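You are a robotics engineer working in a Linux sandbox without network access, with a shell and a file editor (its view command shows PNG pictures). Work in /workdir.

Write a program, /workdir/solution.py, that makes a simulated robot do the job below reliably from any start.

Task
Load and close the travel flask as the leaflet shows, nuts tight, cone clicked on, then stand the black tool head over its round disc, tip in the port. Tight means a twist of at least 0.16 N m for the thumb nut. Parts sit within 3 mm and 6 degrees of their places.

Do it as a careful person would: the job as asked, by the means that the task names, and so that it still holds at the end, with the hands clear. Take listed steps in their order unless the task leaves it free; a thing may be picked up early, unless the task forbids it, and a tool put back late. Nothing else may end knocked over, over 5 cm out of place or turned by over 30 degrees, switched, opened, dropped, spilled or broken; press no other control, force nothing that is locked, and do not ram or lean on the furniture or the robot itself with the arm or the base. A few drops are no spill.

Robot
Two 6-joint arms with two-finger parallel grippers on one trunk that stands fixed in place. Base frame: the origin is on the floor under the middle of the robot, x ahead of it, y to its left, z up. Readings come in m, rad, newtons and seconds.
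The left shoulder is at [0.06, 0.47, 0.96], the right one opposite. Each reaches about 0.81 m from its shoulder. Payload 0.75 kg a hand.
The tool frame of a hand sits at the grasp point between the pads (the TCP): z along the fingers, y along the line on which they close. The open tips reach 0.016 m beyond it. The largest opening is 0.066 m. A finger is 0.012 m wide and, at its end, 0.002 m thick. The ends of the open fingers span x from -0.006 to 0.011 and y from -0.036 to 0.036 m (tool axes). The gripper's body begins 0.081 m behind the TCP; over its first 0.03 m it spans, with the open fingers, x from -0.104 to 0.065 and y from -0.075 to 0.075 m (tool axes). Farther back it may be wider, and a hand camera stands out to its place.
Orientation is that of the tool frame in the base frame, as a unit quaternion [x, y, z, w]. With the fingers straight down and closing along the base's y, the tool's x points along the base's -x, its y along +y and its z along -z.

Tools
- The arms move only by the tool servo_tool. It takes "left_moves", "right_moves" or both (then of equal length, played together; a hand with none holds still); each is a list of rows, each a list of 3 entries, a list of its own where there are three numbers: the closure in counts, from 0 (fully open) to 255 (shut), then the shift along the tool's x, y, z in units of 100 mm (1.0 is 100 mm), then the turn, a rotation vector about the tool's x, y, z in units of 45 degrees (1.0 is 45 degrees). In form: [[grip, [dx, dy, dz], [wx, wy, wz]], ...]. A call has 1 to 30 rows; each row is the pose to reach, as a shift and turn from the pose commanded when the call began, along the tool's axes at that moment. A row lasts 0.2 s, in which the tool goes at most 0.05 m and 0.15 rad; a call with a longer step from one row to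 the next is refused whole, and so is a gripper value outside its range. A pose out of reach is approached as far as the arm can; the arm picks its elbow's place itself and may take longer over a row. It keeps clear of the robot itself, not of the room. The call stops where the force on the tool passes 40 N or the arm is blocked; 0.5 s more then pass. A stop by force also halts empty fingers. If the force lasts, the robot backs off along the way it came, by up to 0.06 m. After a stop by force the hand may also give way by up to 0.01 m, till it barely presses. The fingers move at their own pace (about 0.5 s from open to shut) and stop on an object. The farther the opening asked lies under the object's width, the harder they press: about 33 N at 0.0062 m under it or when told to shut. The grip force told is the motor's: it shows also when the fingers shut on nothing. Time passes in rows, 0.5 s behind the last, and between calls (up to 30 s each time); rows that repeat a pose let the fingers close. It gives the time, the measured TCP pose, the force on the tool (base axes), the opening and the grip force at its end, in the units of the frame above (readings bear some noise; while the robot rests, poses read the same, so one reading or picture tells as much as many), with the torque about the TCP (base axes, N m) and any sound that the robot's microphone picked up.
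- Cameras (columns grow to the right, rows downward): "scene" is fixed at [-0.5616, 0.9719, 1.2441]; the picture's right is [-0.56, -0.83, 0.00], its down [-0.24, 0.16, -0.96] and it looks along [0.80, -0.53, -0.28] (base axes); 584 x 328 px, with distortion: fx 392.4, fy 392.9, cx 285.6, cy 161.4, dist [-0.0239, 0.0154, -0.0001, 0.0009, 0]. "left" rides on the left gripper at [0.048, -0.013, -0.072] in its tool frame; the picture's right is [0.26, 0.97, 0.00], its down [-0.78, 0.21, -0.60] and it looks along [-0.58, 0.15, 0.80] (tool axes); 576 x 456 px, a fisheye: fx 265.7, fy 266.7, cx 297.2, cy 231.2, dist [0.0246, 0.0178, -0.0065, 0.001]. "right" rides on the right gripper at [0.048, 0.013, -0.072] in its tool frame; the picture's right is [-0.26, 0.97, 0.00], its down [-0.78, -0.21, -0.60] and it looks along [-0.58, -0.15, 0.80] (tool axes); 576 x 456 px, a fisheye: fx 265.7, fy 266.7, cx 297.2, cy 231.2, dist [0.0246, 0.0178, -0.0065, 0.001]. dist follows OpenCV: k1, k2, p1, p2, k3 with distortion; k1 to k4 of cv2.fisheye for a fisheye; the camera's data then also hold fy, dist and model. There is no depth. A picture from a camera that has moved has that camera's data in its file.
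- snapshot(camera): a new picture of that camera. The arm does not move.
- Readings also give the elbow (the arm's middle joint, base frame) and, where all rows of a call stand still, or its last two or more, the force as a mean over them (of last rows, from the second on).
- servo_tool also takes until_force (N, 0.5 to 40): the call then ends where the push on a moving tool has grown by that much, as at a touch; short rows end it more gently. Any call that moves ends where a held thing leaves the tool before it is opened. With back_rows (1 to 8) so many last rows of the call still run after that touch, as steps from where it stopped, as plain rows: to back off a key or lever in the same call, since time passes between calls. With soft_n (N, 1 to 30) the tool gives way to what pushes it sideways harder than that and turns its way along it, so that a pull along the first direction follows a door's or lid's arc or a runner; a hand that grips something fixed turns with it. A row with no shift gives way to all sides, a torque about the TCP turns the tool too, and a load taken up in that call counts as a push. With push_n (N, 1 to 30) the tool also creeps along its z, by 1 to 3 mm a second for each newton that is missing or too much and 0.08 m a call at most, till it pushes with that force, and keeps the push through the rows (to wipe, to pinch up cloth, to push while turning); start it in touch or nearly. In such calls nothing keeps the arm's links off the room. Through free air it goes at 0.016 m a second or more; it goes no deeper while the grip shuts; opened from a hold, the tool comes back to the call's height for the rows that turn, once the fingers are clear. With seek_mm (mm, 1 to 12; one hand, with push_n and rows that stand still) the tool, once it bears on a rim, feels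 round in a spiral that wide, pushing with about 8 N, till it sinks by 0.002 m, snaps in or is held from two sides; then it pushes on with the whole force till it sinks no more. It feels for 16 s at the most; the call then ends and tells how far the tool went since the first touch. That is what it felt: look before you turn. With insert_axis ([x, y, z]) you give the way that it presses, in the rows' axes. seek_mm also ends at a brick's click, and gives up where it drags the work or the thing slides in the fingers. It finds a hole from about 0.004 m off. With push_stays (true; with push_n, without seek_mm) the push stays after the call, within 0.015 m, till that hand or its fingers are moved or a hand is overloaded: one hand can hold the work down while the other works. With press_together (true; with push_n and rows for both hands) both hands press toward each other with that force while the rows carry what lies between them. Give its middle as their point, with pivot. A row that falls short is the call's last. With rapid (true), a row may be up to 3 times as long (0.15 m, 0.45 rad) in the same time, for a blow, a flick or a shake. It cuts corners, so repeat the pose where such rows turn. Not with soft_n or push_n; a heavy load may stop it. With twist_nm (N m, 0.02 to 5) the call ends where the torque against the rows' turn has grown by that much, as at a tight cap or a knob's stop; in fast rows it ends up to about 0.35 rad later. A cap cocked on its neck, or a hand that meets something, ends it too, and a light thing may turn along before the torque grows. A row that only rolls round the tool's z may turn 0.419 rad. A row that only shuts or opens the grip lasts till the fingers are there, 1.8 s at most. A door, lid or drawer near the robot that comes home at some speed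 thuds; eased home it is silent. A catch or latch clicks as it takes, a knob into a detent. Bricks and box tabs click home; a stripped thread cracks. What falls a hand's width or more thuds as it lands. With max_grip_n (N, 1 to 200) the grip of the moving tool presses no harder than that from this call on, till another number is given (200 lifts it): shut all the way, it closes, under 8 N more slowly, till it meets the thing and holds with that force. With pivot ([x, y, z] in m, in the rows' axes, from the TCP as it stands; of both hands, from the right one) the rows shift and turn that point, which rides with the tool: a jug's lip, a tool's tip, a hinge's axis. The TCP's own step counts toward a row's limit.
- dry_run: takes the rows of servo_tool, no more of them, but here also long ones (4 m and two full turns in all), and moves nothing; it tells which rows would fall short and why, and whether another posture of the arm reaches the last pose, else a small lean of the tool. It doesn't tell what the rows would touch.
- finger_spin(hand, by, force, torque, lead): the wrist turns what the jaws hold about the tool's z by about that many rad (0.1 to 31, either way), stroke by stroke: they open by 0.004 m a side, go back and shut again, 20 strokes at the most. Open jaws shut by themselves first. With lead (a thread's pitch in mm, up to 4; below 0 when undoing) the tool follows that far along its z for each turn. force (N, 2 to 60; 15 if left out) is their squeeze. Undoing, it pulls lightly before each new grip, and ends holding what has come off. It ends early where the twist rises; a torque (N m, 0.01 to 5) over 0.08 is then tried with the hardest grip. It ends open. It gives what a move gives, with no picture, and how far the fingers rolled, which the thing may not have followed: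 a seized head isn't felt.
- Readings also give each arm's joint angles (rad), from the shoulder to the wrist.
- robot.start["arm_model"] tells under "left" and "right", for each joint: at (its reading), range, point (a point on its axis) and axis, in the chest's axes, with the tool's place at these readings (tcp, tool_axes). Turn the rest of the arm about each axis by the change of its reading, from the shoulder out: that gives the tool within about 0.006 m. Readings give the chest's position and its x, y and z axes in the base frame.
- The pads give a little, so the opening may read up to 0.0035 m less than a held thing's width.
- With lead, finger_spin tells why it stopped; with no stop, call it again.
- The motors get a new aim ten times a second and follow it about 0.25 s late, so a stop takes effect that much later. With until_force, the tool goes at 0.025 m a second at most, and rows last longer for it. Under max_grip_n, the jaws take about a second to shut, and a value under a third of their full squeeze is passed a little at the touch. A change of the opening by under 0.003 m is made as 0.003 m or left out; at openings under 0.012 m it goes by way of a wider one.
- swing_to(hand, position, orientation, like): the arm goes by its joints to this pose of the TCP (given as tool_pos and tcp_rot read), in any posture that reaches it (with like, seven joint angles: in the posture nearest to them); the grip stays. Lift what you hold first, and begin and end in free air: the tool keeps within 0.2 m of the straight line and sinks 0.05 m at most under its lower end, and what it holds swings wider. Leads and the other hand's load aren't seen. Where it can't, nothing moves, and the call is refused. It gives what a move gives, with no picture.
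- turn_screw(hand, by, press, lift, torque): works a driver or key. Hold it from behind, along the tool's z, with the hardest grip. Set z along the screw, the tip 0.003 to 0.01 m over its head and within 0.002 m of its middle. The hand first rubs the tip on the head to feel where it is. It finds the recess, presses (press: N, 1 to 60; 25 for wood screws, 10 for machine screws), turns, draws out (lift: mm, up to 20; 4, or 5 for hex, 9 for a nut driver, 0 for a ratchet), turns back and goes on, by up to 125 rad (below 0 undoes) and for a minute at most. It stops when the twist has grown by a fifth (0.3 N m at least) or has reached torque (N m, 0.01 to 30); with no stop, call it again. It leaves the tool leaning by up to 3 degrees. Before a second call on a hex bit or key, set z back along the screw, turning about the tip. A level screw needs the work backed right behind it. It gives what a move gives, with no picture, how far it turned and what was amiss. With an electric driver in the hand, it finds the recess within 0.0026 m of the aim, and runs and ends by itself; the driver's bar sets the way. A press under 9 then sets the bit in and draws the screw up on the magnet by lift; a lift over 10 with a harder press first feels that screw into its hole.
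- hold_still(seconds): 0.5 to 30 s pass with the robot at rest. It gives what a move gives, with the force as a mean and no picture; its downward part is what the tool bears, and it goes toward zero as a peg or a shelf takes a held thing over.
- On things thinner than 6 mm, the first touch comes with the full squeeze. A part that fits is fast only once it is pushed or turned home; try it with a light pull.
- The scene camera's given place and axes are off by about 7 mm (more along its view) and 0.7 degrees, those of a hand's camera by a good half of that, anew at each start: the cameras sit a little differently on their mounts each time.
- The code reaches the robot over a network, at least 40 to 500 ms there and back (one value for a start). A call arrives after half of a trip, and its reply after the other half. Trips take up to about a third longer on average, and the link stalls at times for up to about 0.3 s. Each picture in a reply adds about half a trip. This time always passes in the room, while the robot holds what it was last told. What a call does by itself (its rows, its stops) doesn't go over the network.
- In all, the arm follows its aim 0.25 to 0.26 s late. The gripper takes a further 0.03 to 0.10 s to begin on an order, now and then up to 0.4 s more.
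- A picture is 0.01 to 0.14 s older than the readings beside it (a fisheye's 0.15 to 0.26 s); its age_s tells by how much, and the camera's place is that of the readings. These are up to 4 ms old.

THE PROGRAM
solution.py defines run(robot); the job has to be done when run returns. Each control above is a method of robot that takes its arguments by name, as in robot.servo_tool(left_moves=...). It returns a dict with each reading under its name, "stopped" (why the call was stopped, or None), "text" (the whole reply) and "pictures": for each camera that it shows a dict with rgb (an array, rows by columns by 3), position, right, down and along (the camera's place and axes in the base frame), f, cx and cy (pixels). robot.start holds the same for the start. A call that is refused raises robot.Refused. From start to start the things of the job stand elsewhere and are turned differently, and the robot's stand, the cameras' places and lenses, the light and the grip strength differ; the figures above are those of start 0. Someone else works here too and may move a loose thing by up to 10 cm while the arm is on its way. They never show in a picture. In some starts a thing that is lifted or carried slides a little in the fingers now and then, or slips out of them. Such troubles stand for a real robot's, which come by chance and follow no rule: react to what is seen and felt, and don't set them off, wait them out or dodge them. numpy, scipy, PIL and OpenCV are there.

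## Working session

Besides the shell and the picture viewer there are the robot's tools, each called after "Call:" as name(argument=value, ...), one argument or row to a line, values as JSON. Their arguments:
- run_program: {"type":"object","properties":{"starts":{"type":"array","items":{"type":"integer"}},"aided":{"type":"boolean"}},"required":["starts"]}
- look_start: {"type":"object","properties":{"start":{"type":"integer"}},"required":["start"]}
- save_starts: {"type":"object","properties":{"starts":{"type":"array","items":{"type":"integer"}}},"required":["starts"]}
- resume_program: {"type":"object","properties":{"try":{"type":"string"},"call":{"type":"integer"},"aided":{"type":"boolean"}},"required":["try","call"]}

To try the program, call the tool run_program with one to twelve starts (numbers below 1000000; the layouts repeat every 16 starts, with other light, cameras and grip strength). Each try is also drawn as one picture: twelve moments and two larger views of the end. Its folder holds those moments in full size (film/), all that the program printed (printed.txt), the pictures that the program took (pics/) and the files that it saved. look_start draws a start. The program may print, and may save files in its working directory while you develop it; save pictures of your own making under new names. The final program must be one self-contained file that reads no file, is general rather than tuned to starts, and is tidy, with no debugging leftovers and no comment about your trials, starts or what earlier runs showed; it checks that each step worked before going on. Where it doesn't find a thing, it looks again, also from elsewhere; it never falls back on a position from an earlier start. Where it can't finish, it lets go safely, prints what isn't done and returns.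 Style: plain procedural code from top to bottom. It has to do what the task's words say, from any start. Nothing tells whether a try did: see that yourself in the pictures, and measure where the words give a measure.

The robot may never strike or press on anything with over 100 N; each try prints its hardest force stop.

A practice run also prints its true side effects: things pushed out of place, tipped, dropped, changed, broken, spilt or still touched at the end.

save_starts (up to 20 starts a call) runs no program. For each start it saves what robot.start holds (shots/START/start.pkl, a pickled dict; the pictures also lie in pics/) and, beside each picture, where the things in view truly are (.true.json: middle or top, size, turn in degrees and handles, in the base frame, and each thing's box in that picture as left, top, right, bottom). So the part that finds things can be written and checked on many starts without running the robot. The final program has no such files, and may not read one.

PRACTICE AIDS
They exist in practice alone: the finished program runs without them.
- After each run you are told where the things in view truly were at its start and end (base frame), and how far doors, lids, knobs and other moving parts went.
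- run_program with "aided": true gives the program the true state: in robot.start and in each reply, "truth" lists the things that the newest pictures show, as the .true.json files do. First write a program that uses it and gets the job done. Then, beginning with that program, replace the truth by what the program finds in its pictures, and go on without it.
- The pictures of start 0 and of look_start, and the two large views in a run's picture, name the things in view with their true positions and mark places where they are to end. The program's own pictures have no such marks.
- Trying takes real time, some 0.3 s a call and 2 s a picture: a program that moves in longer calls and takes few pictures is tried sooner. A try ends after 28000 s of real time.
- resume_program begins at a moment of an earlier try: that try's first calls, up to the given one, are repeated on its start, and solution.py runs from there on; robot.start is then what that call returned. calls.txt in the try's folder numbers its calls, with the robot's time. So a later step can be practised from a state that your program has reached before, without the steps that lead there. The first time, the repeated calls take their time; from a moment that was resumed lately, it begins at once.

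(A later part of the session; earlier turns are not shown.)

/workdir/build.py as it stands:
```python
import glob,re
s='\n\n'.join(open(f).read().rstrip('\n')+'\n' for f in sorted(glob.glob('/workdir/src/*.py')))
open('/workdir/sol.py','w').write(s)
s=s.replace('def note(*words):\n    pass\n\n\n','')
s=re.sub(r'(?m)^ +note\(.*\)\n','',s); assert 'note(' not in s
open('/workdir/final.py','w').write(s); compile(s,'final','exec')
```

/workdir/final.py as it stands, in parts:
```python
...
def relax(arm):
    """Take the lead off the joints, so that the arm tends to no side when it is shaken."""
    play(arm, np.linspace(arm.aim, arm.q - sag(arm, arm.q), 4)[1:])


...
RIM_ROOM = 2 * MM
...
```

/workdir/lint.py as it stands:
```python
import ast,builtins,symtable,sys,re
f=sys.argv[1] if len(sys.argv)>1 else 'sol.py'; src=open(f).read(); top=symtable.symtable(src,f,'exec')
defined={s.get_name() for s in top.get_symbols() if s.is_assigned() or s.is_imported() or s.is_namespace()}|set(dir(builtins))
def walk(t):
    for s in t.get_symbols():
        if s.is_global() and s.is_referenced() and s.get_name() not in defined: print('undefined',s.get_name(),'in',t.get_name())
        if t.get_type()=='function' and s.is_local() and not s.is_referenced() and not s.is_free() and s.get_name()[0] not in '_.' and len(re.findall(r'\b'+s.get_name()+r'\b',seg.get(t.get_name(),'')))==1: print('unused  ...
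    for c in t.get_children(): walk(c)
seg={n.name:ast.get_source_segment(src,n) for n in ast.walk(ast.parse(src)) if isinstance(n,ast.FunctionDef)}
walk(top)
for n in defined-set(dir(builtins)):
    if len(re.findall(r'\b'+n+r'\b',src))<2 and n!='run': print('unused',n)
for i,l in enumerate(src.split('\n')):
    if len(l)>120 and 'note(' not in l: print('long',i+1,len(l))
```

```bash
cd /workdir && cp final_034.py solution.py; grep -E "twisted|FLASK|stroke|!" runs/038_start415/log.txt | cut -c1-190; python3 n2.py 038
```

```text
[365 861s]   FLASK MOVED [0. 0. 2.] -> [-2.  2.  2.]
[400 965s]   ! servo_tool stopped in row 8 (left hand): the held thing left the tool; the commanded pose is now the measured one | stopped in row 8 (left hand): the held thing left the tool;
[439 1036s] stroke second nut left 325 lean 0
[451 1071s] twisted second nut False tz [-0.1, -0.07, 0.08] F [-1.9  1.4  0.2] w 0.0226 at [ -0.7 -80.2 121.3] nut [  0. -81. 112.] -66.0 flask [-2.  2.] -89.0
[458 1090s] twisted second nut False tz [0.16, 0.19, 0.1] F [ 5.6 -5.2  0.9] w 0.0228 at [  0.5 -80.9 121.2] nut [  0. -81. 111.] -30.0 flask [-2.  2.] -89.0
[466 1114s] twisted second nut False tz [0.01, 0.16, 0.09] F [ 3.7 -3.1  1. ] w 0.0226 at [ -0.1 -80.4 122.1] nut [  0. -81. 110.] 5.0 flask [-2.  2.] -89.0
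[473 1136s] twisted second nut False tz [0.15, 0.02, 0.09] F [ 1.4 -1.2 -0. ] w 0.0224 at [ -0.3 -80.2 120.3] nut [  0. -81. 109.] 40.0 flask [-2.  2.] -89.0
[481 1156s] twisted second nut False tz [0.02, 0.14, 0.08] F [ 1.3 -1.7  0.1] w 0.0226 at [  0.6 -80.5 123.3] nut [  0. -81. 109.] 75.0 flask [-2.  2.] -89.0
[489 1177s] twisted second nut False tz [-0.2, -0.05, 0.16] F [-1.8  1.   0. ] w 0.0226 at [  0.9 -81.1 122.3] nut [  0. -81. 108.] 114.0 flask [-2.  2.] -89.0
[497 1200s] twisted second nut False tz [0.05, 0.24, 0.12] F [ 8.4 -7.8  3.1] w 0.0228 at [  0.1 -80.4 121.7] nut [  0. -81. 108.] -34.0 flask [-2.  2.] -89.0
[504 1217s]   ! servo_tool stopped in row 16 (left hand): the torque grew by the amount asked; the commanded pose is now the measured one | stopped in row 16 (left hand): the torque grew by 
[504 1217s] twisted second nut True tz [0.19, 0.05, -0.22] F [-1.2  1.2  0.4] w 0.0226 at [ -0.3 -80.7 122.8] nut [  0. -81. 107.] -114.0 flask [-2.  2.] -89.0
[511 1230s]   ! servo_tool stopped in row 8 (left hand): the torque grew by the amount asked; the commanded pose is now the measured one | stopped in row 8 (left hand): the torque grew by th
[511 1230s] twisted second nut True tz [0.13, -0.06, -0.03] F [-4.   3.3  0. ] w 0.0228 at [ -0.2 -79.8 122.4] nut [  0. -81. 107.] -121.0 flask [-2.  2.] -89.0
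[519 1244s] twisted second nut False tz [-0.15, 0.02, 0.23] F [-1.7  1.   0.4] w 0.0229 at [ -0.3 -78.8 121.7] nut [ -1. -81. 107.] -127.0 flask [-2.  2.] -89.0
[528 1261s] twisted second nut False tz [-0.08, -0.16, 0.33] F [-3.9  2.   0.5] w 0.0227 at [  0.  -82.5 120.2] nut [ -1. -81. 107.] -129.0 flask [-2.  2.] -89.0
[537 1277s] twisted second nut False tz [0.04, 0.23, 0.29] F [ 7.  -7.2  3.4] w 0.0226 at [  0.2 -82.  120.6] nut [ -1. -81. 107.] -131.0 flask [-2.  2.] -89.0
038_start415 sec left 325 lean 0 total 2187 last [80, 7, 6, 2, 2, 0] 0.92 0.915 w 0.0226
```

```bash
cd /workdir && export OMP_NUM_THREADS=1 && python3 build.py && python3 lint.py final.py; cp final.py final_039.py; cp final.py solution.py; rm -rf src_039; cp -r src src_039
grep -n "open(\|note(\|truth" solution.py; ls runs | grep -E "start(497|498|499|500|502|503|505|506|507|508|509|511)$"
```

```text
(no output)
```

Call:
run_program(
  starts=[497,498,499,500,502,503,505,506,507,508,509,511],
)

```text
start 497: the program ran to its end; ended at 1510 s after 651 calls; force stops 0; side effects: none; picture: runs/039_start497/film.png
truly, at the start (base frame, m): orange mini puck middle [0.411, -0.291, 0.83], turned 126.0 degrees; purple mini puck middle [0.299, -0.312, 0.827], turned -100.0 degrees; teal mini puck middle [0.298, -0.202, 0.829], turned 102.0 degrees; small ring lid middle [0.415, 0.305, 0.814], turned -90.0 degrees; small round disc middle [0.46, -0.105, 0.818], turned -90.0 degrees; tool head middle [0.605, -0.104, 0.825], turned 147.0 degrees; thumb nut middle [0.31, -0.133, 0.815], turned 150.0 degrees; thumb nut middle [0.4, -0.214, 0.815], turned 115.0 degrees; port cone middle [0.347, -0.075, 0.821], turned -90.0 degrees; travel flask middle [0.415, 0.08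, 0.864], turned -90.0 degrees; flask board middle [0.415, 0.055, 0.808], turned -90.0 degrees; x-ray lamp middle [0.564, -0.4, 0.885], turned -90.0 degrees; left shutter lamp middle [0.602, -0.323, 0.885], turned -90.0 degrees; right shutter lamp middle [0.549, -0.476, 0.885], turned -90.0 degrees; left mirror knob middle [0.69, -0.337, 1.039], turned to 0.0 degrees (shut -150.0, open 150.0)
truly, at the end (base frame, m): small ring lid middle [0.413, 0.08, 0.902], turned -92.0 degrees; small round disc middle [0.412, 0.08, 0.912], turned 159.0 degrees; tool head middle [0.416, 0.079, 0.985], turned 158.0 degrees; thumb nut middle [0.411, -0.003, 0.915], turned -96.0 degrees; thumb nut middle [0.416, 0.163, 0.915], turned 5.0 degrees; port cone middle [0.412, 0.08, 0.924], turned -32.0 degrees; right shutter lamp middle [0.549, -0.476, 0.885], turned -90.0 degrees; x-ray lamp middle [0.564, -0.4, 0.885], turned -90.0 degrees; flask leaflet middle [0.425, 0.663, 0.933], turned -91.0 degrees; small spot lamp middle [0.598, -0.615, 0.943], turned -90.0 degrees; cream cable tag middle [0.368, -0.654, 0.834], turned to -0.0 degrees (shut -70.0, open 70.0); yellow cable tag middle [0.381, -0.648, 0.825], turned to 0.0 degrees (shut -70.0, open 70.0); right mirror knob middle [0.695, -0.553, 1.033], turned to 40.0 degrees (shut -150.0, open 150.0); left shutter lamp middle [0.602, -0.323, 0.885], turned -90.0 degrees; yellow sample pin middle [0.598, 0.357, 0.831], turned -90.0 degrees; green sample pin middle [0.62, 0.429, 0.831], turned -90.0 degrees
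truly, parts that move: left mirror knob turns from -150 (shut) to 150 (open) degrees: 0 at the start, 0 to 0 on the way, 0 at the end; cream cable tag turns from -70 (shut) to 70 (open) degrees: -0 at the start, -0 to -0 on the way, -0 at the end; yellow cable tag turns from -70 (shut) to 70 (open) degrees: 0 at the start, 0 to 0 on the way, 0 at the end; x-ray off button slides from 0 (shut) to 3 (open) mm: -0 at the start, -0 to -0 on the way, -0 at the end; scan button slides from 0 (shut) to 3 (open) mm: -0 at the start, -0 to -0 on the way, -0 at the end; right shutter button slides from 0 (shut) to 3 (open) mm: -0 at the start, -0 to -0 on the way, -0 at the end; voltage dial turns from 0 (shut) to 270 (open) degrees: 270 at the start, 270 to 270 on the way, 270 at the end; left shutter button slides from 0 (shut) to 3 (open) mm: -0 at the start, -0 to -0 on the way, -0 at the end

start 498: the program ran to its end; ended at 1783 s after 807 calls; force stops 0; side effects: none; picture: runs/039_start498/film.png
truly, at the start (base frame, m): orange mini puck middle [0.515, -0.26, 0.83], turned -90.0 degrees; purple mini puck middle [0.582, -0.218, 0.83], turned 81.0 degrees; teal mini puck middle [0.406, -0.282, 0.83], turned 167.0 degrees; small ring lid middle [0.515, 0.305, 0.814], turned -90.0 degrees; small round disc middle [0.56, -0.105, 0.818], turned -90.0 degrees; tool head middle [0.705, -0.104, 0.825], turned 147.0 degrees; thumb nut middle [0.413, -0.157, 0.815], turned -52.0 degrees; thumb nut middle [0.467, -0.197, 0.815], turned -90.0 degrees; port cone middle [0.447, -0.075, 0.821], turned -90.0 degrees; travel flask middle [0.515, 0.08, 0.864], turned -90.0 degrees; flask board middle [0.515, 0.055, 0.808], turned -90.0 degrees
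truly, at the end (base frame, m): small ring lid middle [0.515, 0.076, 0.902], turned -93.0 degrees; small round disc middle [0.514, 0.075, 0.912], turned -109.0 degrees; tool head middle [0.515, 0.071, 0.985], turned 103.0 degrees; thumb nut middle [0.51, -0.007, 0.915], turned 6.0 degrees; thumb nut middle [0.518, 0.158, 0.915], turned -63.0 degrees; port cone middle [0.514, 0.075, 0.924], turned -60.0 degrees; flask leaflet middle [0.532, 0.642, 0.933], turned -94.0 degrees; cream cable tag middle [0.468, -0.654, 0.834], turned to -0.0 degrees (shut -70.0, open 70.0); right shutter lamp middle [0.649, -0.476, 0.885], turned -90.0 degrees; yellow cable tag middle [0.481, -0.648, 0.825], turned to 0.0 degrees (shut -70.0, open 70.0); x-ray lamp middle [0.663, -0.4, 0.885], turned -90.0 degrees; small spot lamp middle [0.698, -0.616, 0.943], turned -90.0 degrees
truly, parts that move: x-ray off button slides from 0 (shut) to 3 (open) mm: -0 at the start, -0 to -0 on the way, -0 at the end; x-ray start button slides from 0 (shut) to 3 (open) mm: -0 at the start, -0 to -0 on the way, -0 at the end; left shutter button slides from 0 (shut) to 3 (open) mm: -0 at the start, -0 to -0 on the way, -0 at the end; right shutter button slides from 0 (shut) to 3 (open) mm: -0 at the start, -0 to -0 on the way, -0 at the end; left mirror knob turns from -150 (shut) to 150 (open) degrees: 0 at the start, 0 to 0 on the way, 0 at the end; scan button slides from 0 (shut) to 3 (open) mm: -0 at the start, -0 to -0 on the way, -0 at the end; voltage dial turns from 0 (shut) to 270 (open) degrees: 270 at the start, 270 to 270 on the way, 270 at the end; cream cable tag turns from -70 (shut) to 70 (open) degrees: -0 at the start, -0 to -0 on the way, -0 at the end

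start 499: the program ran to its end; ended at 1498 s after 619 calls; force stops 0; side effects: none; picture: runs/039_start499/film.png
truly, at the start (base frame, m): orange mini puck middle [0.415, -0.16, 0.83], turned -90.0 degrees; purple mini puck middle [0.537, -0.18, 0.828], turned -33.0 degrees; teal mini puck middle [0.337, -0.16, 0.83], turned -90.0 degrees; small ring lid middle [0.415, 0.405, 0.814], turned -90.0 degrees; small round disc middle [0.46, -0.005, 0.818], turned -90.0 degrees; tool head middle [0.605, -0.004, 0.825], turned 147.0 degrees; thumb nut middle [0.295, -0.057, 0.81], turned -112.0 degrees; thumb nut middle [0.412, -0.105, 0.815], turned 0.0 degrees; port cone middle [0.313, 0.034, 0.821], turned -95.0 degrees; travel flask middle [0.415, 0.18, 0.864], turned -90.0 degrees; flask board middle [0.415, 0.155, 0.808], turned -90.0 degrees; x-ray lamp middle [0.564, -0.3, 0.885], turned -90.0 degrees; left shutter lamp middle [0.602, -0.223, 0.885], turned -90.0 degrees; right shutter lamp middle [0.549, -0.376, 0.885], turned -90.0 degrees; left mirror knob middle [0.69, -0.237, 1.039], turned to 0.0 degrees (shut -150.0, open 150.0); cream cable tag middle [0.368, -0.554, 0.834], turned to -0.0 degrees (shut -70.0, open 70.0)
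truly, at the end (base frame, m): small ring lid middle [0.414, 0.182, 0.902], turned -90.0 degrees; small round disc middle [0.413, 0.183, 0.912], turned 45.0 degrees; tool head middle [0.414, 0.187, 0.985], turned -100.0 degrees; thumb nut middle [0.414, 0.098, 0.915], turned -124.0 degrees; thumb nut middle [0.413, 0.264, 0.915], turned 15.0 degrees; port cone middle [0.413, 0.183, 0.924], turned -65.0 degrees; cream cable tag middle [0.368, -0.554, 0.834], turned to -0.0 degrees (shut -70.0, open 70.0); right shutter lamp middle [0.549, -0.376, 0.885], turned -90.0 degrees; small spot lamp middle [0.598, -0.515, 0.943], turned -90.0 degrees; yellow cable tag middle [0.381, -0.548, 0.825], turned to 0.0 degrees (shut -70.0, open 70.0); x-ray lamp middle [0.564, -0.3, 0.885], turned -90.0 degrees; right mirror knob middle [0.695, -0.453, 1.033], turned to 40.0 degrees (shut -150.0, open 150.0); flask leaflet middle [0.392, 0.744, 0.933], turned -90.0 degrees; travel flask middle [0.414, 0.181, 0.864], turned -90.0 degrees; left shutter lamp middle [0.602, -0.223, 0.885], turned -90.0 degrees; red sample puck middle [0.61, 0.44, 0.812], turned -90.0 degrees
truly, parts that move: left mirror knob turns from -150 (shut) to 150 (open) degrees: 0 at the start, 0 to 0 on the way, 0 at the end; cream cable tag turns from -70 (shut) to 70 (open) degrees: -0 at the start, -0 to -0 on the way, -0 at the end; yellow cable tag turns from -70 (shut) to 70 (open) degrees: 0 at the start, 0 to 0 on the way, 0 at the end; right mirror knob turns from -150 (shut) to 150 (open) degrees: 40 at the start, 40 to 40 on the way, 40 at the end; scan button slides from 0 (shut) to 3 (open) mm: -0 at the start, -0 to -0 on the way, -0 at the end; right shutter button slides from 0 (shut) to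 3 (open) mm: -0 at the start, -0 to -0 on the way, -0 at the end; left shutter button slides from 0 (shut) to 3 (open) mm: -0 at the start, -0 to -0 on the way, -0 at the end; voltage dial turns from 0 (shut) to 270 (open) degrees: 270 at the start, 270 to 270 on the way, 270 at the end

start 500: the program ran to its end; ended at 1655 s after 726 calls; force stops 0; side effects: none; picture: runs/039_start500/film.png
truly, at the start (base frame, m): orange mini puck middle [0.465, -0.21, 0.83], turned -90.0 degrees; purple mini puck middle [0.536, -0.221, 0.83], turned -77.0 degrees; teal mini puck middle [0.377, -0.265, 0.827], turned 93.0 degrees; small ring lid middle [0.465, 0.355, 0.814], turned -90.0 degrees; small round disc middle [0.51, -0.055, 0.818], turned -90.0 degrees; tool head middle [0.655, -0.054, 0.825], turned 147.0 degrees; thumb nut middle [0.357, -0.201, 0.815], turned 156.0 degrees; thumb nut middle [0.538, -0.147, 0.815], turned -142.0 degrees; port cone middle [0.377, -0.016, 0.821], turned 17.0 degrees; travel flask middle [0.465, 0.13, 0.864], turned -90.0 degrees; flask board middle [0.465, 0.105, 0.808], turned -90.0 degrees; x-ray lamp middle [0.614, -0.35, 0.885], turned -90.0 degrees; left shutter lamp middle [0.652, -0.273, 0.885], turned -90.0 degrees; right shutter lamp middle [0.599, -0.426, 0.885], turned -90.0 degrees
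truly, at the end (base frame, m): orange mini puck middle [0.5, 0.13, 0.866], turned 0.0 degrees; small ring lid middle [0.465, 0.13, 0.902], turned -90.0 degrees; small round disc middle [0.465, 0.131, 0.912], turned -76.0 degrees; tool head middle [0.463, 0.128, 0.985], turned 61.0 degrees; thumb nut middle [0.464, 0.047, 0.915], turned -64.0 degrees; thumb nut middle [0.464, 0.213, 0.915], turned 23.0 degrees; port cone middle [0.465, 0.131, 0.924], turned 93.0 degrees; cream cable tag middle [0.418, -0.604, 0.834], turned to -0.0 degrees (shut -70.0, open 70.0); right shutter lamp middle [0.599, -0.426, 0.885], turned -90.0 degrees; yellow cable tag middle [0.431, -0.598, 0.825], turned to 0.0 degrees (shut -70.0, open 70.0); flask leaflet middle [0.489, 0.694, 0.933], turned -90.0 degrees; x-ray lamp middle [0.614, -0.35, 0.885], turned -90.0 degrees; small spot lamp middle [0.648, -0.565, 0.943], turned -90.0 degrees; right mirror knob middle [0.745, -0.503, 1.033], turned to 40.0 degrees (shut -150.0, open 150.0); left shutter lamp middle [0.652, -0.273, 0.885], turned -90.0 degrees
truly, parts that move: cream cable tag turns from -70 (shut) to 70 (open) degrees: -0 at the start, -0 to -0 on the way, -0 at the end; yellow cable tag turns from -70 (shut) to 70 (open) degrees: 0 at the start, 0 to 0 on the way, 0 at the end; x-ray off button slides from 0 (shut) to 3 (open) mm: -0 at the start, -0 to -0 on the way, -0 at the end; x-ray start button slides from 0 (shut) to 3 (open) mm: -0 at the start, -0 to -0 on the way, -0 at the end; left mirror knob turns from -150 (shut) to 150 (open) degrees: 0 at the start, 0 to 0 on the way, 0 at the end; scan button slides from 0 (shut) to 3 (open) mm: -0 at the start, -0 to -0 on the way, -0 at the end; right shutter button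 slides from 0 (shut) to 3 (open) mm: -0 at the start, -0 to -0 on the way, -0 at the end; left shutter button slides from 0 (shut) to 3 (open) mm: -0 at the start, -0 to -0 on the way, -0 at the end

start 502: the program ran to its end; ended at 1208 s after 596 calls; force stops 0; side effects: none; picture: runs/039_start502/film.png
truly, at the start (base frame, m): orange mini puck middle [0.415, -0.16, 0.83], turned -90.0 degrees; purple mini puck middle [0.486, -0.209, 0.828], turned 68.0 degrees; teal mini puck middle [0.307, -0.12, 0.83], turned 178.0 degrees; small ring lid middle [0.415, 0.405, 0.814], turned -90.0 degrees; small round disc middle [0.484, 0.006, 0.818], turned -173.0 degrees; tool head middle [0.605, -0.004, 0.825], turned 147.0 degrees; thumb nut middle [0.379, -0.052, 0.815], turned 90.0 degrees; thumb nut middle [0.489, -0.133, 0.815], turned 150.0 degrees; port cone middle [0.306, 0.022, 0.821], turned 179.0 degrees; travel flask middle [0.415, 0.18, 0.864], turned -90.0 degrees; flask board middle [0.415, 0.155, 0.808], turned -90.0 degrees; x-ray lamp middle [0.564, -0.3, 0.885], turned -90.0 degrees; left shutter lamp middle [0.602, -0.223, 0.885], turned -90.0 degrees; right shutter lamp middle [0.549, -0.376, 0.885], turned -90.0 degrees; left mirror knob middle [0.69, -0.238, 1.039], turned to 0.0 degrees (shut -150.0, open 150.0)
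truly, at the end (base frame, m): small ring lid middle [0.413, 0.181, 0.902], turned -92.0 degrees; small round disc middle [0.414, 0.182, 0.912], turned -175.0 degrees; tool head middle [0.413, 0.187, 0.985], turned -83.0 degrees; thumb nut middle [0.411, 0.098, 0.915], turned 80.0 degrees; thumb nut middle [0.415, 0.263, 0.915], turned 161.0 degrees; port cone middle [0.414, 0.182, 0.924], turned -168.0 degrees; cream cable tag middle [0.368, -0.554, 0.834], turned to -0.0 degrees (shut -70.0, open 70.0); right shutter lamp middle [0.549, -0.376, 0.885], turned -90.0 degrees; small spot lamp middle [0.598, -0.516, 0.943], turned -90.0 degrees; yellow cable tag middle [0.381, -0.548, 0.825], turned to 0.0 degrees (shut -70.0, open 70.0); x-ray lamp middle [0.564, -0.3, 0.885], turned -90.0 degrees; right mirror knob middle [0.695, -0.454, 1.033], turned to 40.0 degrees (shut -150.0, open 150.0); flask leaflet middle [0.422, 0.748, 0.933], turned -90.0 degrees; travel flask middle [0.413, 0.181, 0.864], turned -91.0 degrees; left mirror knob middle [0.69, -0.238, 1.039], turned to 0.0 degrees (shut -150.0, open 150.0); left shutter lamp middle [0.602, -0.223, 0.885], turned -90.0 degrees
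truly, parts that move: left mirror knob turns from -150 (shut) to 150 (open) degrees: 0 at the start, 0 to 0 on the way, 0 at the end; cream cable tag turns from -70 (shut) to 70 (open) degrees: -0 at the start, -0 to -0 on the way, -0 at the end; yellow cable tag turns from -70 (shut) to 70 (open) degrees: 0 at the start, 0 to 0 on the way, 0 at the end; right mirror knob turns from -150 (shut) to 150 (open) degrees: 40 at the start, 40 to 40 on the way, 40 at the end; x-ray off button slides from 0 (shut) to 3 (open) mm: -0 at the start, -0 to -0 on the way, -0 at the end; scan button slides from 0 (shut) to 3 (open) mm: -0 at the start, -0 to -0 on the way, -0 at the end; right shutter button slides from 0 (shut) to 3 (open) mm: -0 at the start, -0 to -0 on the way, -0 at the end; voltage dial turns from 0 (shut) to 270 (open) degrees: 270 at the start, 270 to 270 on the way, 270 at the end

start 503: the program ran to its end; ended at 2022 s after 734 calls; force stops 0; side effects: none; picture: runs/039_start503/film.png
truly, at the start (base frame, m): orange mini puck middle [0.483, -0.315, 0.827], turned 117.0 degrees; purple mini puck middle [0.564, -0.264, 0.83], turned 180.0 degrees; teal mini puck middle [0.367, -0.267, 0.83], turned 30.0 degrees; small ring lid middle [0.465, 0.305, 0.814], turned -90.0 degrees; small round disc middle [0.517, -0.134, 0.818], turned -160.0 degrees; tool head middle [0.655, -0.104, 0.825], turned 147.0 degrees; thumb nut middle [0.393, -0.145, 0.815], turned -90.0 degrees; thumb nut middle [0.372, -0.194, 0.815], turned 52.0 degrees; port cone middle [0.397, -0.075, 0.821], turned -90.0 degrees; travel flask middle [0.465, 0.08, 0.864], turned -90.0 degrees; flask board middle [0.465, 0.055, 0.808], turned -90.0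 degrees; x-ray lamp middle [0.613, -0.4, 0.885], turned -90.0 degrees; left shutter lamp middle [0.652, -0.323, 0.885], turned -90.0 degrees; right shutter lamp middle [0.599, -0.476, 0.885], turned -90.0 degrees; left mirror knob middle [0.74, -0.338, 1.039], turned to 0.0 degrees (shut -150.0, open 150.0)
truly, at the end (base frame, m): small ring lid middle [0.459, 0.07, 0.902], turned -99.0 degrees; small round disc middle [0.459, 0.07, 0.912], turned 117.0 degrees; tool head middle [0.457, 0.067, 0.985], turned 58.0 degrees; thumb nut middle [0.447, -0.012, 0.915], turned 46.0 degrees; thumb nut middle [0.471, 0.152, 0.915], turned -36.0 degrees; port cone middle [0.459, 0.07, 0.924], turned 156.0 degrees; flask leaflet middle [0.46, 0.653, 0.933], turned -91.0 degrees; right shutter lamp middle [0.599, -0.476, 0.885], turned -90.0 degrees; x-ray lamp middle [0.613, -0.4, 0.885], turned -90.0 degrees; cream cable tag middle [0.418, -0.654, 0.834], turned to -0.0 degrees (shut -70.0, open 70.0); yellow cable tag middle [0.431, -0.648, 0.825], turned to 0.0 degrees (shut -70.0, open 70.0); small spot lamp middle [0.648, -0.616, 0.943], turned -90.0 degrees; left shutter lamp middle [0.652, -0.323, 0.885], turned -90.0 degrees; right mirror knob middle [0.745, -0.554, 1.033], turned to 40.0 degrees (shut -150.0, open 150.0)
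truly, parts that move: left mirror knob turns from -150 (shut) to 150 (open) degrees: 0 at the start, 0 to 0 on the way, 0 at the end; cream cable tag turns from -70 (shut) to 70 (open) degrees: -0 at the start, -0 to -0 on the way, -0 at the end; yellow cable tag turns from -70 (shut) to 70 (open) degrees: 0 at the start, 0 to 0 on the way, 0 at the end; scan button slides from 0 (shut) to 3 (open) mm: -0 at the start, -0 to -0 on the way, -0 at the end; right shutter button slides from 0 (shut) to 3 (open) mm: -0 at the start, -0 to -0 on the way, -0 at the end; left shutter button slides from 0 (shut) to 3 (open) mm: -0 at the start, -0 to -0 on the way, -0 at the end; voltage dial turns from 0 (shut) to 270 (open) degrees: 270 at the start, 270 to 270 on the way, 270 at the end; right mirror knob turns from -150 (shut) to 150 (open) degrees: 40 at the start, 40 to 40 on the way, 40 at the end

start 505: the program ran to its end; ended at 1574 s after 686 calls; force stops 0; side effects: none; picture: runs/039_start505/film.png
truly, at the start (base frame, m): orange mini puck middle [0.401, -0.186, 0.83], turned 35.0 degrees; purple mini puck middle [0.493, -0.16, 0.83], turned -90.0 degrees; teal mini puck middle [0.325, -0.169, 0.83], turned -178.0 degrees; small ring lid middle [0.415, 0.405, 0.814], turned -90.0 degrees; small round disc middle [0.46, -0.005, 0.818], turned -90.0 degrees; tool head middle [0.605, -0.004, 0.825], turned 147.0 degrees; thumb nut middle [0.443, -0.088, 0.815], turned -157.0 degrees; thumb nut middle [0.376, -0.052, 0.815], turned -19.0 degrees; port cone middle [0.314, 0.025, 0.821], turned 150.0 degrees; travel flask middle [0.415, 0.18, 0.864], turned -90.0 degrees; flask board middle [0.415, 0.155, 0.808], turned -90.0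 degrees; x-ray lamp middle [0.564, -0.3, 0.885], turned -90.0 degrees; left shutter lamp middle [0.602, -0.223, 0.885], turned -90.0 degrees; right shutter lamp middle [0.549, -0.376, 0.885], turned -90.0 degrees; left mirror knob middle [0.69, -0.237, 1.039], turned to 0.0 degrees (shut -150.0, open 150.0)
truly, at the end (base frame, m): small ring lid middle [0.415, 0.18, 0.902], turned -90.0 degrees; small round disc middle [0.416, 0.18, 0.912], turned 76.0 degrees; tool head middle [0.416, 0.183, 0.985], turned -95.0 degrees; thumb nut middle [0.415, 0.263, 0.915], turned -159.0 degrees; thumb nut middle [0.415, 0.097, 0.915], turned -25.0 degrees; port cone middle [0.416, 0.18, 0.924], turned -104.0 degrees; cream cable tag middle [0.368, -0.554, 0.834], turned to -0.0 degrees (shut -70.0, open 70.0); right shutter lamp middle [0.549, -0.376, 0.885], turned -90.0 degrees; small spot lamp middle [0.598, -0.515, 0.943], turned -90.0 degrees; yellow cable tag middle [0.381, -0.548, 0.825], turned to 0.0 degrees (shut -70.0, open 70.0); x-ray lamp middle [0.564, -0.3, 0.885], turned -90.0 degrees; right mirror knob middle [0.695, -0.453, 1.033], turned to 40.0 degrees (shut -150.0, open 150.0); flask leaflet middle [0.431, 0.774, 0.933], turned -89.0 degrees; travel flask middle [0.415, 0.18, 0.864], turned -90.0 degrees; left mirror knob middle [0.69, -0.237, 1.039], turned to 0.0 degrees (shut -150.0, open 150.0); left shutter lamp middle [0.602, -0.223, 0.885], turned -90.0 degrees
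truly, parts that move: left mirror knob turns from -150 (shut) to 150 (open) degrees: 0 at the start, 0 to 0 on the way, 0 at the end; cream cable tag turns from -70 (shut) to 70 (open) degrees: -0 at the start, -0 to -0 on the way, -0 at the end; yellow cable tag turns from -70 (shut) to 70 (open) degrees: 0 at the start, 0 to 0 on the way, 0 at the end; right mirror knob turns from -150 (shut) to 150 (open) degrees: 40 at the start, 40 to 40 on the way, 40 at the end; scan button slides from 0 (shut) to 3 (open) mm: -0 at the start, -0 to -0 on the way, -0 at the end; right shutter button slides from 0 (shut) to 3 (open) mm: -0 at the start, -0 to -0 on the way, -0 at the end; left shutter button slides from 0 (shut) to 3 (open) mm: -0 at the start, -0 to -0 on the way, -0 at the end; x-ray off button slides from 0 (shut) to 3 (open) mm: -0 at the start, -0 to -0 on the way, -0 at the end
Looking again, since the cone slipped out of the fingers.

start 506: the program ran to its end; ended at 2499 s after 938 calls; force stops 0; side effects: none; picture: runs/039_start506/film.png
truly, at the start (base frame, m): orange mini puck middle [0.515, -0.26, 0.83], turned -90.0 degrees; purple mini puck middle [0.634, -0.291, 0.828], turned 77.0 degrees; teal mini puck middle [0.412, -0.279, 0.83], turned -28.0 degrees; small ring lid middle [0.515, 0.305, 0.814], turned -90.0 degrees; small round disc middle [0.564, -0.141, 0.818], turned -2.0 degrees; tool head middle [0.705, -0.104, 0.825], turned 147.0 degrees; thumb nut middle [0.472, -0.18, 0.815], turned 29.0 degrees; thumb nut middle [0.395, -0.206, 0.809], turned -24.0 degrees; port cone middle [0.447, -0.075, 0.821], turned -90.0 degrees; travel flask middle [0.515, 0.08, 0.864], turned -90.0 degrees; flask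 board middle [0.515, 0.055, 0.808], turned -90.0 degrees; x-ray lamp middle [0.664, -0.4, 0.885], turned -90.0 degrees; left shutter lamp middle [0.702, -0.323, 0.885], turned -90.0 degrees; right shutter lamp middle [0.649, -0.476, 0.885], turned -90.0 degrees
truly, at the end (base frame, m): small ring lid middle [0.516, 0.075, 0.902], turned -88.0 degrees; small round disc middle [0.515, 0.075, 0.912], turned -31.0 degrees; tool head middle [0.518, 0.074, 0.985], turned 160.0 degrees; thumb nut middle [0.514, 0.157, 0.915], turned -123.0 degrees; thumb nut middle [0.518, -0.009, 0.915], turned 144.0 degrees; port cone middle [0.515, 0.075, 0.924], turned 0.0 degrees; flask leaflet middle [0.539, 0.646, 0.933], turned -90.0 degrees; cream cable tag middle [0.468, -0.654, 0.834], turned to -0.0 degrees (shut -70.0, open 70.0); right shutter lamp middle [0.649, -0.476, 0.885], turned -90.0 degrees; yellow cable tag middle [0.481, -0.648, 0.825], turned to 0.0 degrees (shut -70.0, open 70.0); x-ray lamp middle [0.664, -0.4, 0.885], turned -90.0 degrees; small spot lamp middle [0.698, -0.615, 0.943], turned -90.0 degrees
truly, parts that move: cream cable tag turns from -70 (shut) to 70 (open) degrees: -0 at the start, -0 to -0 on the way, -0 at the end; yellow cable tag turns from -70 (shut) to 70 (open) degrees: 0 at the start, 0 to 0 on the way, 0 at the end; x-ray off button slides from 0 (shut) to 3 (open) mm: -0 at the start, -0 to -0 on the way, -0 at the end; x-ray start button slides from 0 (shut) to 3 (open) mm: -0 at the start, -0 to -0 on the way, -0 at the end; left shutter button slides from 0 (shut) to 3 (open) mm: -0 at the start, -0 to -0 on the way, -0 at the end; left mirror knob turns from -150 (shut) to 150 (open) degrees: 0 at the start, 0 to 0 on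 the way, 0 at the end; scan button slides from 0 (shut) to 3 (open) mm: -0 at the start, -0 to -0 on the way, -0 at the end; right shutter button slides from 0 (shut) to 3 (open) mm: -0 at the start, -0 to -0 on the way, -0 at the end
Looking again, since the cone slipped out of the fingers.

start 507: the program ran to its end; ended at 1231 s after 607 calls; force stops 0; side effects: none; picture: runs/039_start507/film.png
truly, at the start (base frame, m): orange mini puck middle [0.415, -0.16, 0.83], turned -90.0 degrees; purple mini puck middle [0.509, -0.14, 0.83], turned -163.0 degrees; teal mini puck middle [0.309, -0.176, 0.83], turned -117.0 degrees; small ring lid middle [0.415, 0.405, 0.814], turned -90.0 degrees; small round disc middle [0.46, -0.005, 0.818], turned -90.0 degrees; tool head middle [0.605, -0.004, 0.825], turned 147.0 degrees; thumb nut middle [0.445, -0.094, 0.815], turned -4.0 degrees; thumb nut middle [0.323, -0.09, 0.815], turned 5.0 degrees; port cone middle [0.319, 0.033, 0.821], turned -12.0 degrees; travel flask middle [0.415, 0.18, 0.864], turned -90.0 degrees; flask board middle [0.415, 0.155, 0.808], turned -90.0 degrees; x-ray lamp middle [0.564, -0.3, 0.885], turned -90.0 degrees; left shutter lamp middle [0.602, -0.223, 0.885], turned -90.0 degrees; right shutter lamp middle [0.549, -0.376, 0.885], turned -90.0 degrees; left mirror knob middle [0.69, -0.237, 1.039], turned to 0.0 degrees (shut -150.0, open 150.0)
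truly, at the end (base frame, m): small ring lid middle [0.415, 0.18, 0.902], turned -90.0 degrees; small round disc middle [0.416, 0.181, 0.912], turned 60.0 degrees; tool head middle [0.416, 0.185, 0.985], turned -90.0 degrees; thumb nut middle [0.414, 0.264, 0.915], turned -46.0 degrees; thumb nut middle [0.415, 0.098, 0.915], turned -29.0 degrees; port cone middle [0.416, 0.181, 0.924], turned 19.0 degrees; cream cable tag middle [0.368, -0.554, 0.834], turned to -0.0 degrees (shut -70.0, open 70.0); right shutter lamp middle [0.549, -0.376, 0.885], turned -90.0 degrees; small spot lamp middle [0.598, -0.515, 0.943], turned -90.0 degrees; yellow cable tag middle [0.381, -0.548, 0.825], turned to 0.0 degrees (shut -70.0, open 70.0); x-ray lamp middle [0.564, -0.3, 0.885], turned -90.0 degrees; right mirror knob middle [0.695, -0.453, 1.033], turned to 40.0 degrees (shut -150.0, open 150.0); flask leaflet middle [0.437, 0.772, 0.933], turned -86.0 degrees; travel flask middle [0.415, 0.181, 0.864], turned -90.0 degrees; left shutter lamp middle [0.602, -0.223, 0.885], turned -90.0 degrees; red sample puck middle [0.61, 0.44, 0.812], turned -90.0 degrees
truly, parts that move: left mirror knob turns from -150 (shut) to 150 (open) degrees: 0 at the start, 0 to 0 on the way, 0 at the end; cream cable tag turns from -70 (shut) to 70 (open) degrees: -0 at the start, -0 to -0 on the way, -0 at the end; yellow cable tag turns from -70 (shut) to 70 (open) degrees: 0 at the start, 0 to 0 on the way, 0 at the end; x-ray off button slides from 0 (shut) to 3 (open) mm: -0 at the start, -0 to -0 on the way, -0 at the end; scan button slides from 0 (shut) to 3 (open) mm: -0 at the start, -0 to -0 on the way, -0 at the end; right shutter button slides from 0 (shut) to 3 (open) mm: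 -0 at the start, -0 to -0 on the way, -0 at the end; left shutter button slides from 0 (shut) to 3 (open) mm: -0 at the start, -0 to -0 on the way, -0 at the end; voltage dial turns from 0 (shut) to 270 (open) degrees: 270 at the start, 270 to 270 on the way, 270 at the end

start 508: the program ran to its end; ended at 1932 s after 712 calls; force stops 0; side effects: none; picture: runs/039_start508/film.png
truly, at the start (base frame, m): orange mini puck middle [0.415, -0.26, 0.83], turned -90.0 degrees; purple mini puck middle [0.493, -0.26, 0.83], turned -90.0 degrees; teal mini puck middle [0.337, -0.26, 0.83], turned -90.0 degrees; small ring lid middle [0.415, 0.305, 0.814], turned -90.0 degrees; small round disc middle [0.46, -0.105, 0.818], turned -90.0 degrees; tool head middle [0.605, -0.104, 0.825], turned 147.0 degrees; thumb nut middle [0.313, -0.137, 0.815], turned -38.0 degrees; thumb nut middle [0.488, -0.209, 0.815], turned 83.0 degrees; port cone middle [0.306, -0.067, 0.821], turned -154.0 degrees; travel flask middle [0.415, 0.08, 0.864], turned -90.0 degrees; flask board middle [0.415, 0.055, 0.808], turned -90.0 degrees; x-ray lamp middle [0.564, -0.4, 0.885], turned -90.0 degrees; left shutter lamp middle [0.602, -0.323, 0.885], turned -90.0 degrees; right shutter lamp middle [0.549, -0.476, 0.885], turned -90.0 degrees; left mirror knob middle [0.69, -0.337, 1.039], turned to 0.0 degrees (shut -150.0, open 150.0); small spot lamp middle [0.598, -0.615, 0.943], turned -90.0 degrees
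truly, at the end (base frame, m): small ring lid middle [0.414, 0.078, 0.902], turned -92.0 degrees; small round disc middle [0.415, 0.077, 0.912], turned 167.0 degrees; tool head middle [0.415, 0.082, 0.985], turned -86.0 degrees; thumb nut middle [0.413, -0.005, 0.915], turned 162.0 degrees; thumb nut middle [0.417, 0.161, 0.915], turned 0.0 degrees; port cone middle [0.415, 0.077, 0.924], turned 55.0 degrees; right shutter lamp middle [0.549, -0.476, 0.885], turned -90.0 degrees; x-ray lamp middle [0.564, -0.4, 0.885], turned -90.0 degrees; flask leaflet middle [0.398, 0.665, 0.933], turned -86.0 degrees; small spot lamp middle [0.598, -0.615, 0.943], turned -90.0 degrees; cream cable tag middle [0.368, -0.654, 0.834], turned to -0.0 degrees (shut -70.0, open 70.0); yellow cable tag middle [0.381, -0.648, 0.825], turned to 0.0 degrees (shut -70.0, open 70.0); right mirror knob middle [0.695, -0.553, 1.033], turned to 40.0 degrees (shut -150.0, open 150.0); left shutter lamp middle [0.602, -0.323, 0.885], turned -90.0 degrees; left mirror knob middle [0.69, -0.337, 1.039], turned to 0.0 degrees (shut -150.0, open 150.0); yellow sample pin middle [0.598, 0.357, 0.831], turned -90.0 degrees
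truly, parts that move: left mirror knob turns from -150 (shut) to 150 (open) degrees: 0 at the start, 0 to 0 on the way, 0 at the end; cream cable tag turns from -70 (shut) to 70 (open) degrees: -0 at the start, -0 to -0 on the way, -0 at the end; yellow cable tag turns from -70 (shut) to 70 (open) degrees: 0 at the start, 0 to 0 on the way, 0 at the end; x-ray off button slides from 0 (shut) to 3 (open) mm: -0 at the start, -0 to -0 on the way, -0 at the end; x-ray start button slides from 0 (shut) to 3 (open) mm: -0 at the start, -0 to -0 on the way, -0 at the end; right mirror knob turns from -150 (shut) to 150 (open) degrees: 40 at the start, 40 to 40 on the way, 40 at the end; scan button slides from 0 (shut) to 3 (open) mm: -0 at the start, -0 to -0 on the way, -0 at the end; right shutter button slides from 0 (shut) to 3 (open) mm: -0 at the start, -0 to -0 on the way, -0 at the end
Looking again, since the first nut slipped out of the fingers.
Looking again, since the tool head slipped out of the fingers.

start 509: the program ran to its end; ended at 1380 s after 682 calls; force stops 0; side effects: none; picture: runs/039_start509/film.png
truly, at the start (base frame, m): orange mini puck middle [0.415, -0.16, 0.83], turned -90.0 degrees; purple mini puck middle [0.51, -0.189, 0.83], turned -58.0 degrees; teal mini puck middle [0.322, -0.196, 0.83], turned 172.0 degrees; small ring lid middle [0.415, 0.405, 0.814], turned -90.0 degrees; small round disc middle [0.468, -0.03, 0.818], turned 12.0 degrees; tool head middle [0.605, -0.004, 0.825], turned 147.0 degrees; thumb nut middle [0.295, -0.083, 0.809], turned -108.0 degrees; thumb nut middle [0.355, -0.115, 0.815], turned -17.0 degrees; port cone middle [0.339, 0.013, 0.821], turned 92.0 degrees; travel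 flask middle [0.415, 0.18, 0.864], turned -90.0 degrees; flask board middle [0.415, 0.155, 0.808], turned -90.0 degrees; x-ray lamp middle [0.564, -0.3, 0.885], turned -90.0 degrees; left shutter lamp middle [0.602, -0.223, 0.885], turned -90.0 degrees; right shutter lamp middle [0.549, -0.376, 0.885], turned -90.0 degrees; left mirror knob middle [0.69, -0.237, 1.039], turned to 0.0 degrees (shut -150.0, open 150.0)
truly, at the end (base frame, m): small ring lid middle [0.413, 0.181, 0.902], turned -89.0 degrees; small round disc middle [0.412, 0.182, 0.912], turned 173.0 degrees; tool head middle [0.412, 0.186, 0.985], turned -98.0 degrees; thumb nut middle [0.415, 0.098, 0.915], turned 179.0 degrees; thumb nut middle [0.412, 0.263, 0.915], turned 91.0 degrees; port cone middle [0.412, 0.182, 0.924], turned 109.0 degrees; cream cable tag middle [0.368, -0.554, 0.834], turned to -0.0 degrees (shut -70.0, open 70.0); right shutter lamp middle [0.549, -0.376, 0.885], turned -90.0 degrees; small spot lamp middle [0.598, -0.515, 0.943], turned -90.0 degrees; yellow cable tag middle [0.381, -0.548, 0.825], turned to 0.0 degrees (shut -70.0, open 70.0); x-ray lamp middle [0.564, -0.3, 0.885], turned -90.0 degrees; right mirror knob middle [0.695, -0.453, 1.033], turned to 40.0 degrees (shut -150.0, open 150.0); flask leaflet middle [0.424, 0.77, 0.933], turned -93.0 degrees; travel flask middle [0.414, 0.181, 0.864], turned -89.0 degrees; left shutter lamp middle [0.602, -0.223, 0.885], turned -90.0 degrees; red sample puck middle [0.61, 0.44, 0.812], turned -90.0 degrees
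truly, parts that move: left mirror knob turns from -150 (shut) to 150 (open) degrees: 0 at the start, 0 to 0 on the way, 0 at the end; cream cable tag turns from -70 (shut) to 70 (open) degrees: -0 at the start, -0 to -0 on the way, -0 at the end; yellow cable tag turns from -70 (shut) to 70 (open) degrees: 0 at the start, 0 to 0 on the way, 0 at the end; right mirror knob turns from -150 (shut) to 150 (open) degrees: 40 at the start, 40 to 40 on the way, 40 at the end; scan button slides from 0 (shut) to 3 (open) mm: -0 at the start, -0 to -0 on the way, -0 at the end; right shutter button slides from 0 (shut) to 3 (open) mm: -0 at the start, -0 to -0 on the way, -0 at the end; left shutter button slides from 0 (shut) to 3 (open) mm: -0 at the start, -0 to -0 on the way, -0 at the end; x-ray start button slides from 0 (shut) to 3 (open) mm: -0 at the start, -0 to -0 on the way, -0 at the end
Looking again, since the orange puck slipped out of the fingers.

start 511: the program ran to its end; ended at 1659 s after 735 calls; force stops 0; side effects: none; picture: runs/039_start511/film.png
truly, at the start (base frame, m): orange mini puck middle [0.465, -0.16, 0.83], turned -90.0 degrees; purple mini puck middle [0.549, -0.186, 0.83], turned -177.0 degrees; teal mini puck middle [0.371, -0.158, 0.83], turned -36.0 degrees; small ring lid middle [0.472, 0.426, 0.814], turned -87.0 degrees; small round disc middle [0.507, -0.051, 0.818], turned -5.0 degrees; tool head middle [0.655, -0.004, 0.825], turned 147.0 degrees; thumb nut middle [0.393, -0.045, 0.815], turned -90.0 degrees; thumb nut middle [0.417, -0.097, 0.815], turned -90.0 degrees; port cone middle [0.366, 0.023, 0.821], turned 160.0 degrees; travel flask middle [0.465, 0.18, 0.864], turned -90.0 degrees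; flask board middle [0.465, 0.155, 0.808], turned -90.0 degrees; x-ray lamp middle [0.614, -0.3, 0.885], turned -90.0 degrees; right shutter lamp middle [0.599, -0.376, 0.885], turned -90.0 degrees; left shutter lamp middle [0.652, -0.223, 0.885], turned -90.0 degrees
truly, at the end (base frame, m): small ring lid middle [0.465, 0.181, 0.902], turned -90.0 degrees; small round disc middle [0.464, 0.181, 0.912], turned 101.0 degrees; tool head middle [0.462, 0.177, 0.985], turned 73.0 degrees; thumb nut middle [0.464, 0.264, 0.915], turned 173.0 degrees; thumb nut middle [0.464, 0.098, 0.915], turned 96.0 degrees; port cone middle [0.464, 0.181, 0.924], turned 176.0 degrees; yellow cable tag middle [0.431, -0.548, 0.825], turned to 0.0 degrees (shut -70.0, open 70.0); right shutter lamp middle [0.599, -0.376, 0.885], turned -90.0 degrees; small spot lamp middle [0.648, -0.515, 0.943], turned -90.0 degrees; x-ray lamp middle [0.614, -0.3, 0.885], turned -90.0 degrees; flask leaflet middle [0.48, 0.765, 0.933], turned -86.0 degrees; right mirror knob middle [0.745, -0.453, 1.033], turned to 40.0 degrees (shut -150.0, open 150.0); travel flask middle [0.464, 0.181, 0.864], turned -90.0 degrees
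truly, parts that move: cream cable tag turns from -70 (shut) to 70 (open) degrees: -0 at the start, -0 to -0 on the way, -0 at the end; yellow cable tag turns from -70 (shut) to 70 (open) degrees: 0 at the start, 0 to 0 on the way, 0 at the end; x-ray off button slides from 0 (shut) to 3 (open) mm: -0 at the start, -0 to -0 on the way, -0 at the end; right mirror knob turns from -150 (shut) to 150 (open) degrees: 40 at the start, 40 to 40 on the way, 40 at the end; left mirror knob turns from -150 (shut) to 150 (open) degrees: 0 at the start, 0 to 0 on the way, 0 at the end; scan button slides from 0 (shut) to 3 (open) mm: -0 at the start, -0 to -0 on the way, -0 at the end; right shutter button slides from 0 (shut) to 3 (open) mm: -0 at the start, -0 to -0 on the way, -0 at the end; left shutter button slides from 0 (shut) to 3 (open) mm: -0 at the start, -0 to -0 on the way, -0 at the end
```

```bash
cd /workdir && export OMP_NUM_THREADS=1; cat pucks.py; python3 pucks.py 039; tail -n 5 runs/039*/printed.txt | grep -v '^$' | grep -v '==>' | sort | uniq -c
```

```text
"""pucks.py RUN: for each try the picture that shows the three pucks in the flask best -> v/a.jpg"""
import sys, glob, json, numpy as np, cv2
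FL={0:(.415,.18),3:(.415,.18),5:(.415,.18),6:(.415,.18),9:(.415,.18),11:(.415,.18),13:(.415,.18),1:(.415,.08),12:(.415,.08),2:(.515,.08),10:(.515,.08),4:(.465,.13),7:(.465,.08),8:(.465,.18),14:(.465,.18),15:(.465,.18)}
def proj(c,P):
    R=np.array([c['right'],c['down'],c['along']]); l=(P-np.array(c['position']))@R.T
    o=np.hypot(l[...,0],l[...,1])+1e-9; a=np.arctan2(o,l[...,2]); k=c['dist']
    d=a*(1+k[0]*a**2+k[1]*a**4+k[2]*a**6+k[3]*a**8)
    return np.stack([l[...,0]*d/o*c['f']+c['cx'],l[...,1]*d/o*c['fy']+c['cy']],-1)
tiles=[]
for d in sorted(glob.glob('runs/%s_*'%sys.argv[1])):
    n=int(d.split('start')[1]); fx,fy=FL[n%16]; best=[]
    g=np.stack(np.meshgrid(np.linspace(-.085,.085,300),np.linspace(-.085,.085,300),indexing='ij'),-1)
    P=np.dstack([fx-g[...,0],fy-g[...,1],np.full((300,300),.86)])
    for j in sorted(glob.glob(d+'/pics/*.json')):
        if 'scene' in j or 'true' in j: continue
        c=json.load(open(j)); im=cv2.imread(j[:-4]+'png')
        if np.hypot(c['position'][0]-fx,c['position'][1]-fy)>.2: continue
        px=proj(c,P).astype(np.float32); t=cv2.remap(im,px[...,0],px[...,1],cv2.INTER_LINEAR)
        h,s,v=cv2.split(cv2.cvtColor(t,cv2.COLOR_BGR2HSV)); ok=(s>70)&(v>50)&(np.hypot(g[...,0],g[...,1])<.07)
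        sc=min((ok&(abs(h.astype(int)-m)<w)).sum() for m,w in ((93,12),(135,14),(11,8)))
        best.append((sc,j,t))
    sc,j,t=[b for b in best if b[0]>2200][-1]; t=t.copy()
    cv2.putText(t,'%d %s'%(n,j.split('/')[-1][:-5]),(4,14),0,.5,(0,255,255),1); tiles.append(t)
while len(tiles)%4: tiles.append(tiles[0]*0)
cv2.imwrite('v/a.jpg',np.vstack([np.hstack(tiles[i:i+4]) for i in range(0,len(tiles),4)]))
      2 Looking again, since the cone slipped out of the fingers.
      1 Looking again, since the first nut slipped out of the fingers.
      1 Looking again, since the orange puck slipped out of the fingers.
      1 Looking again, since the tool head slipped out of the fingers.
```

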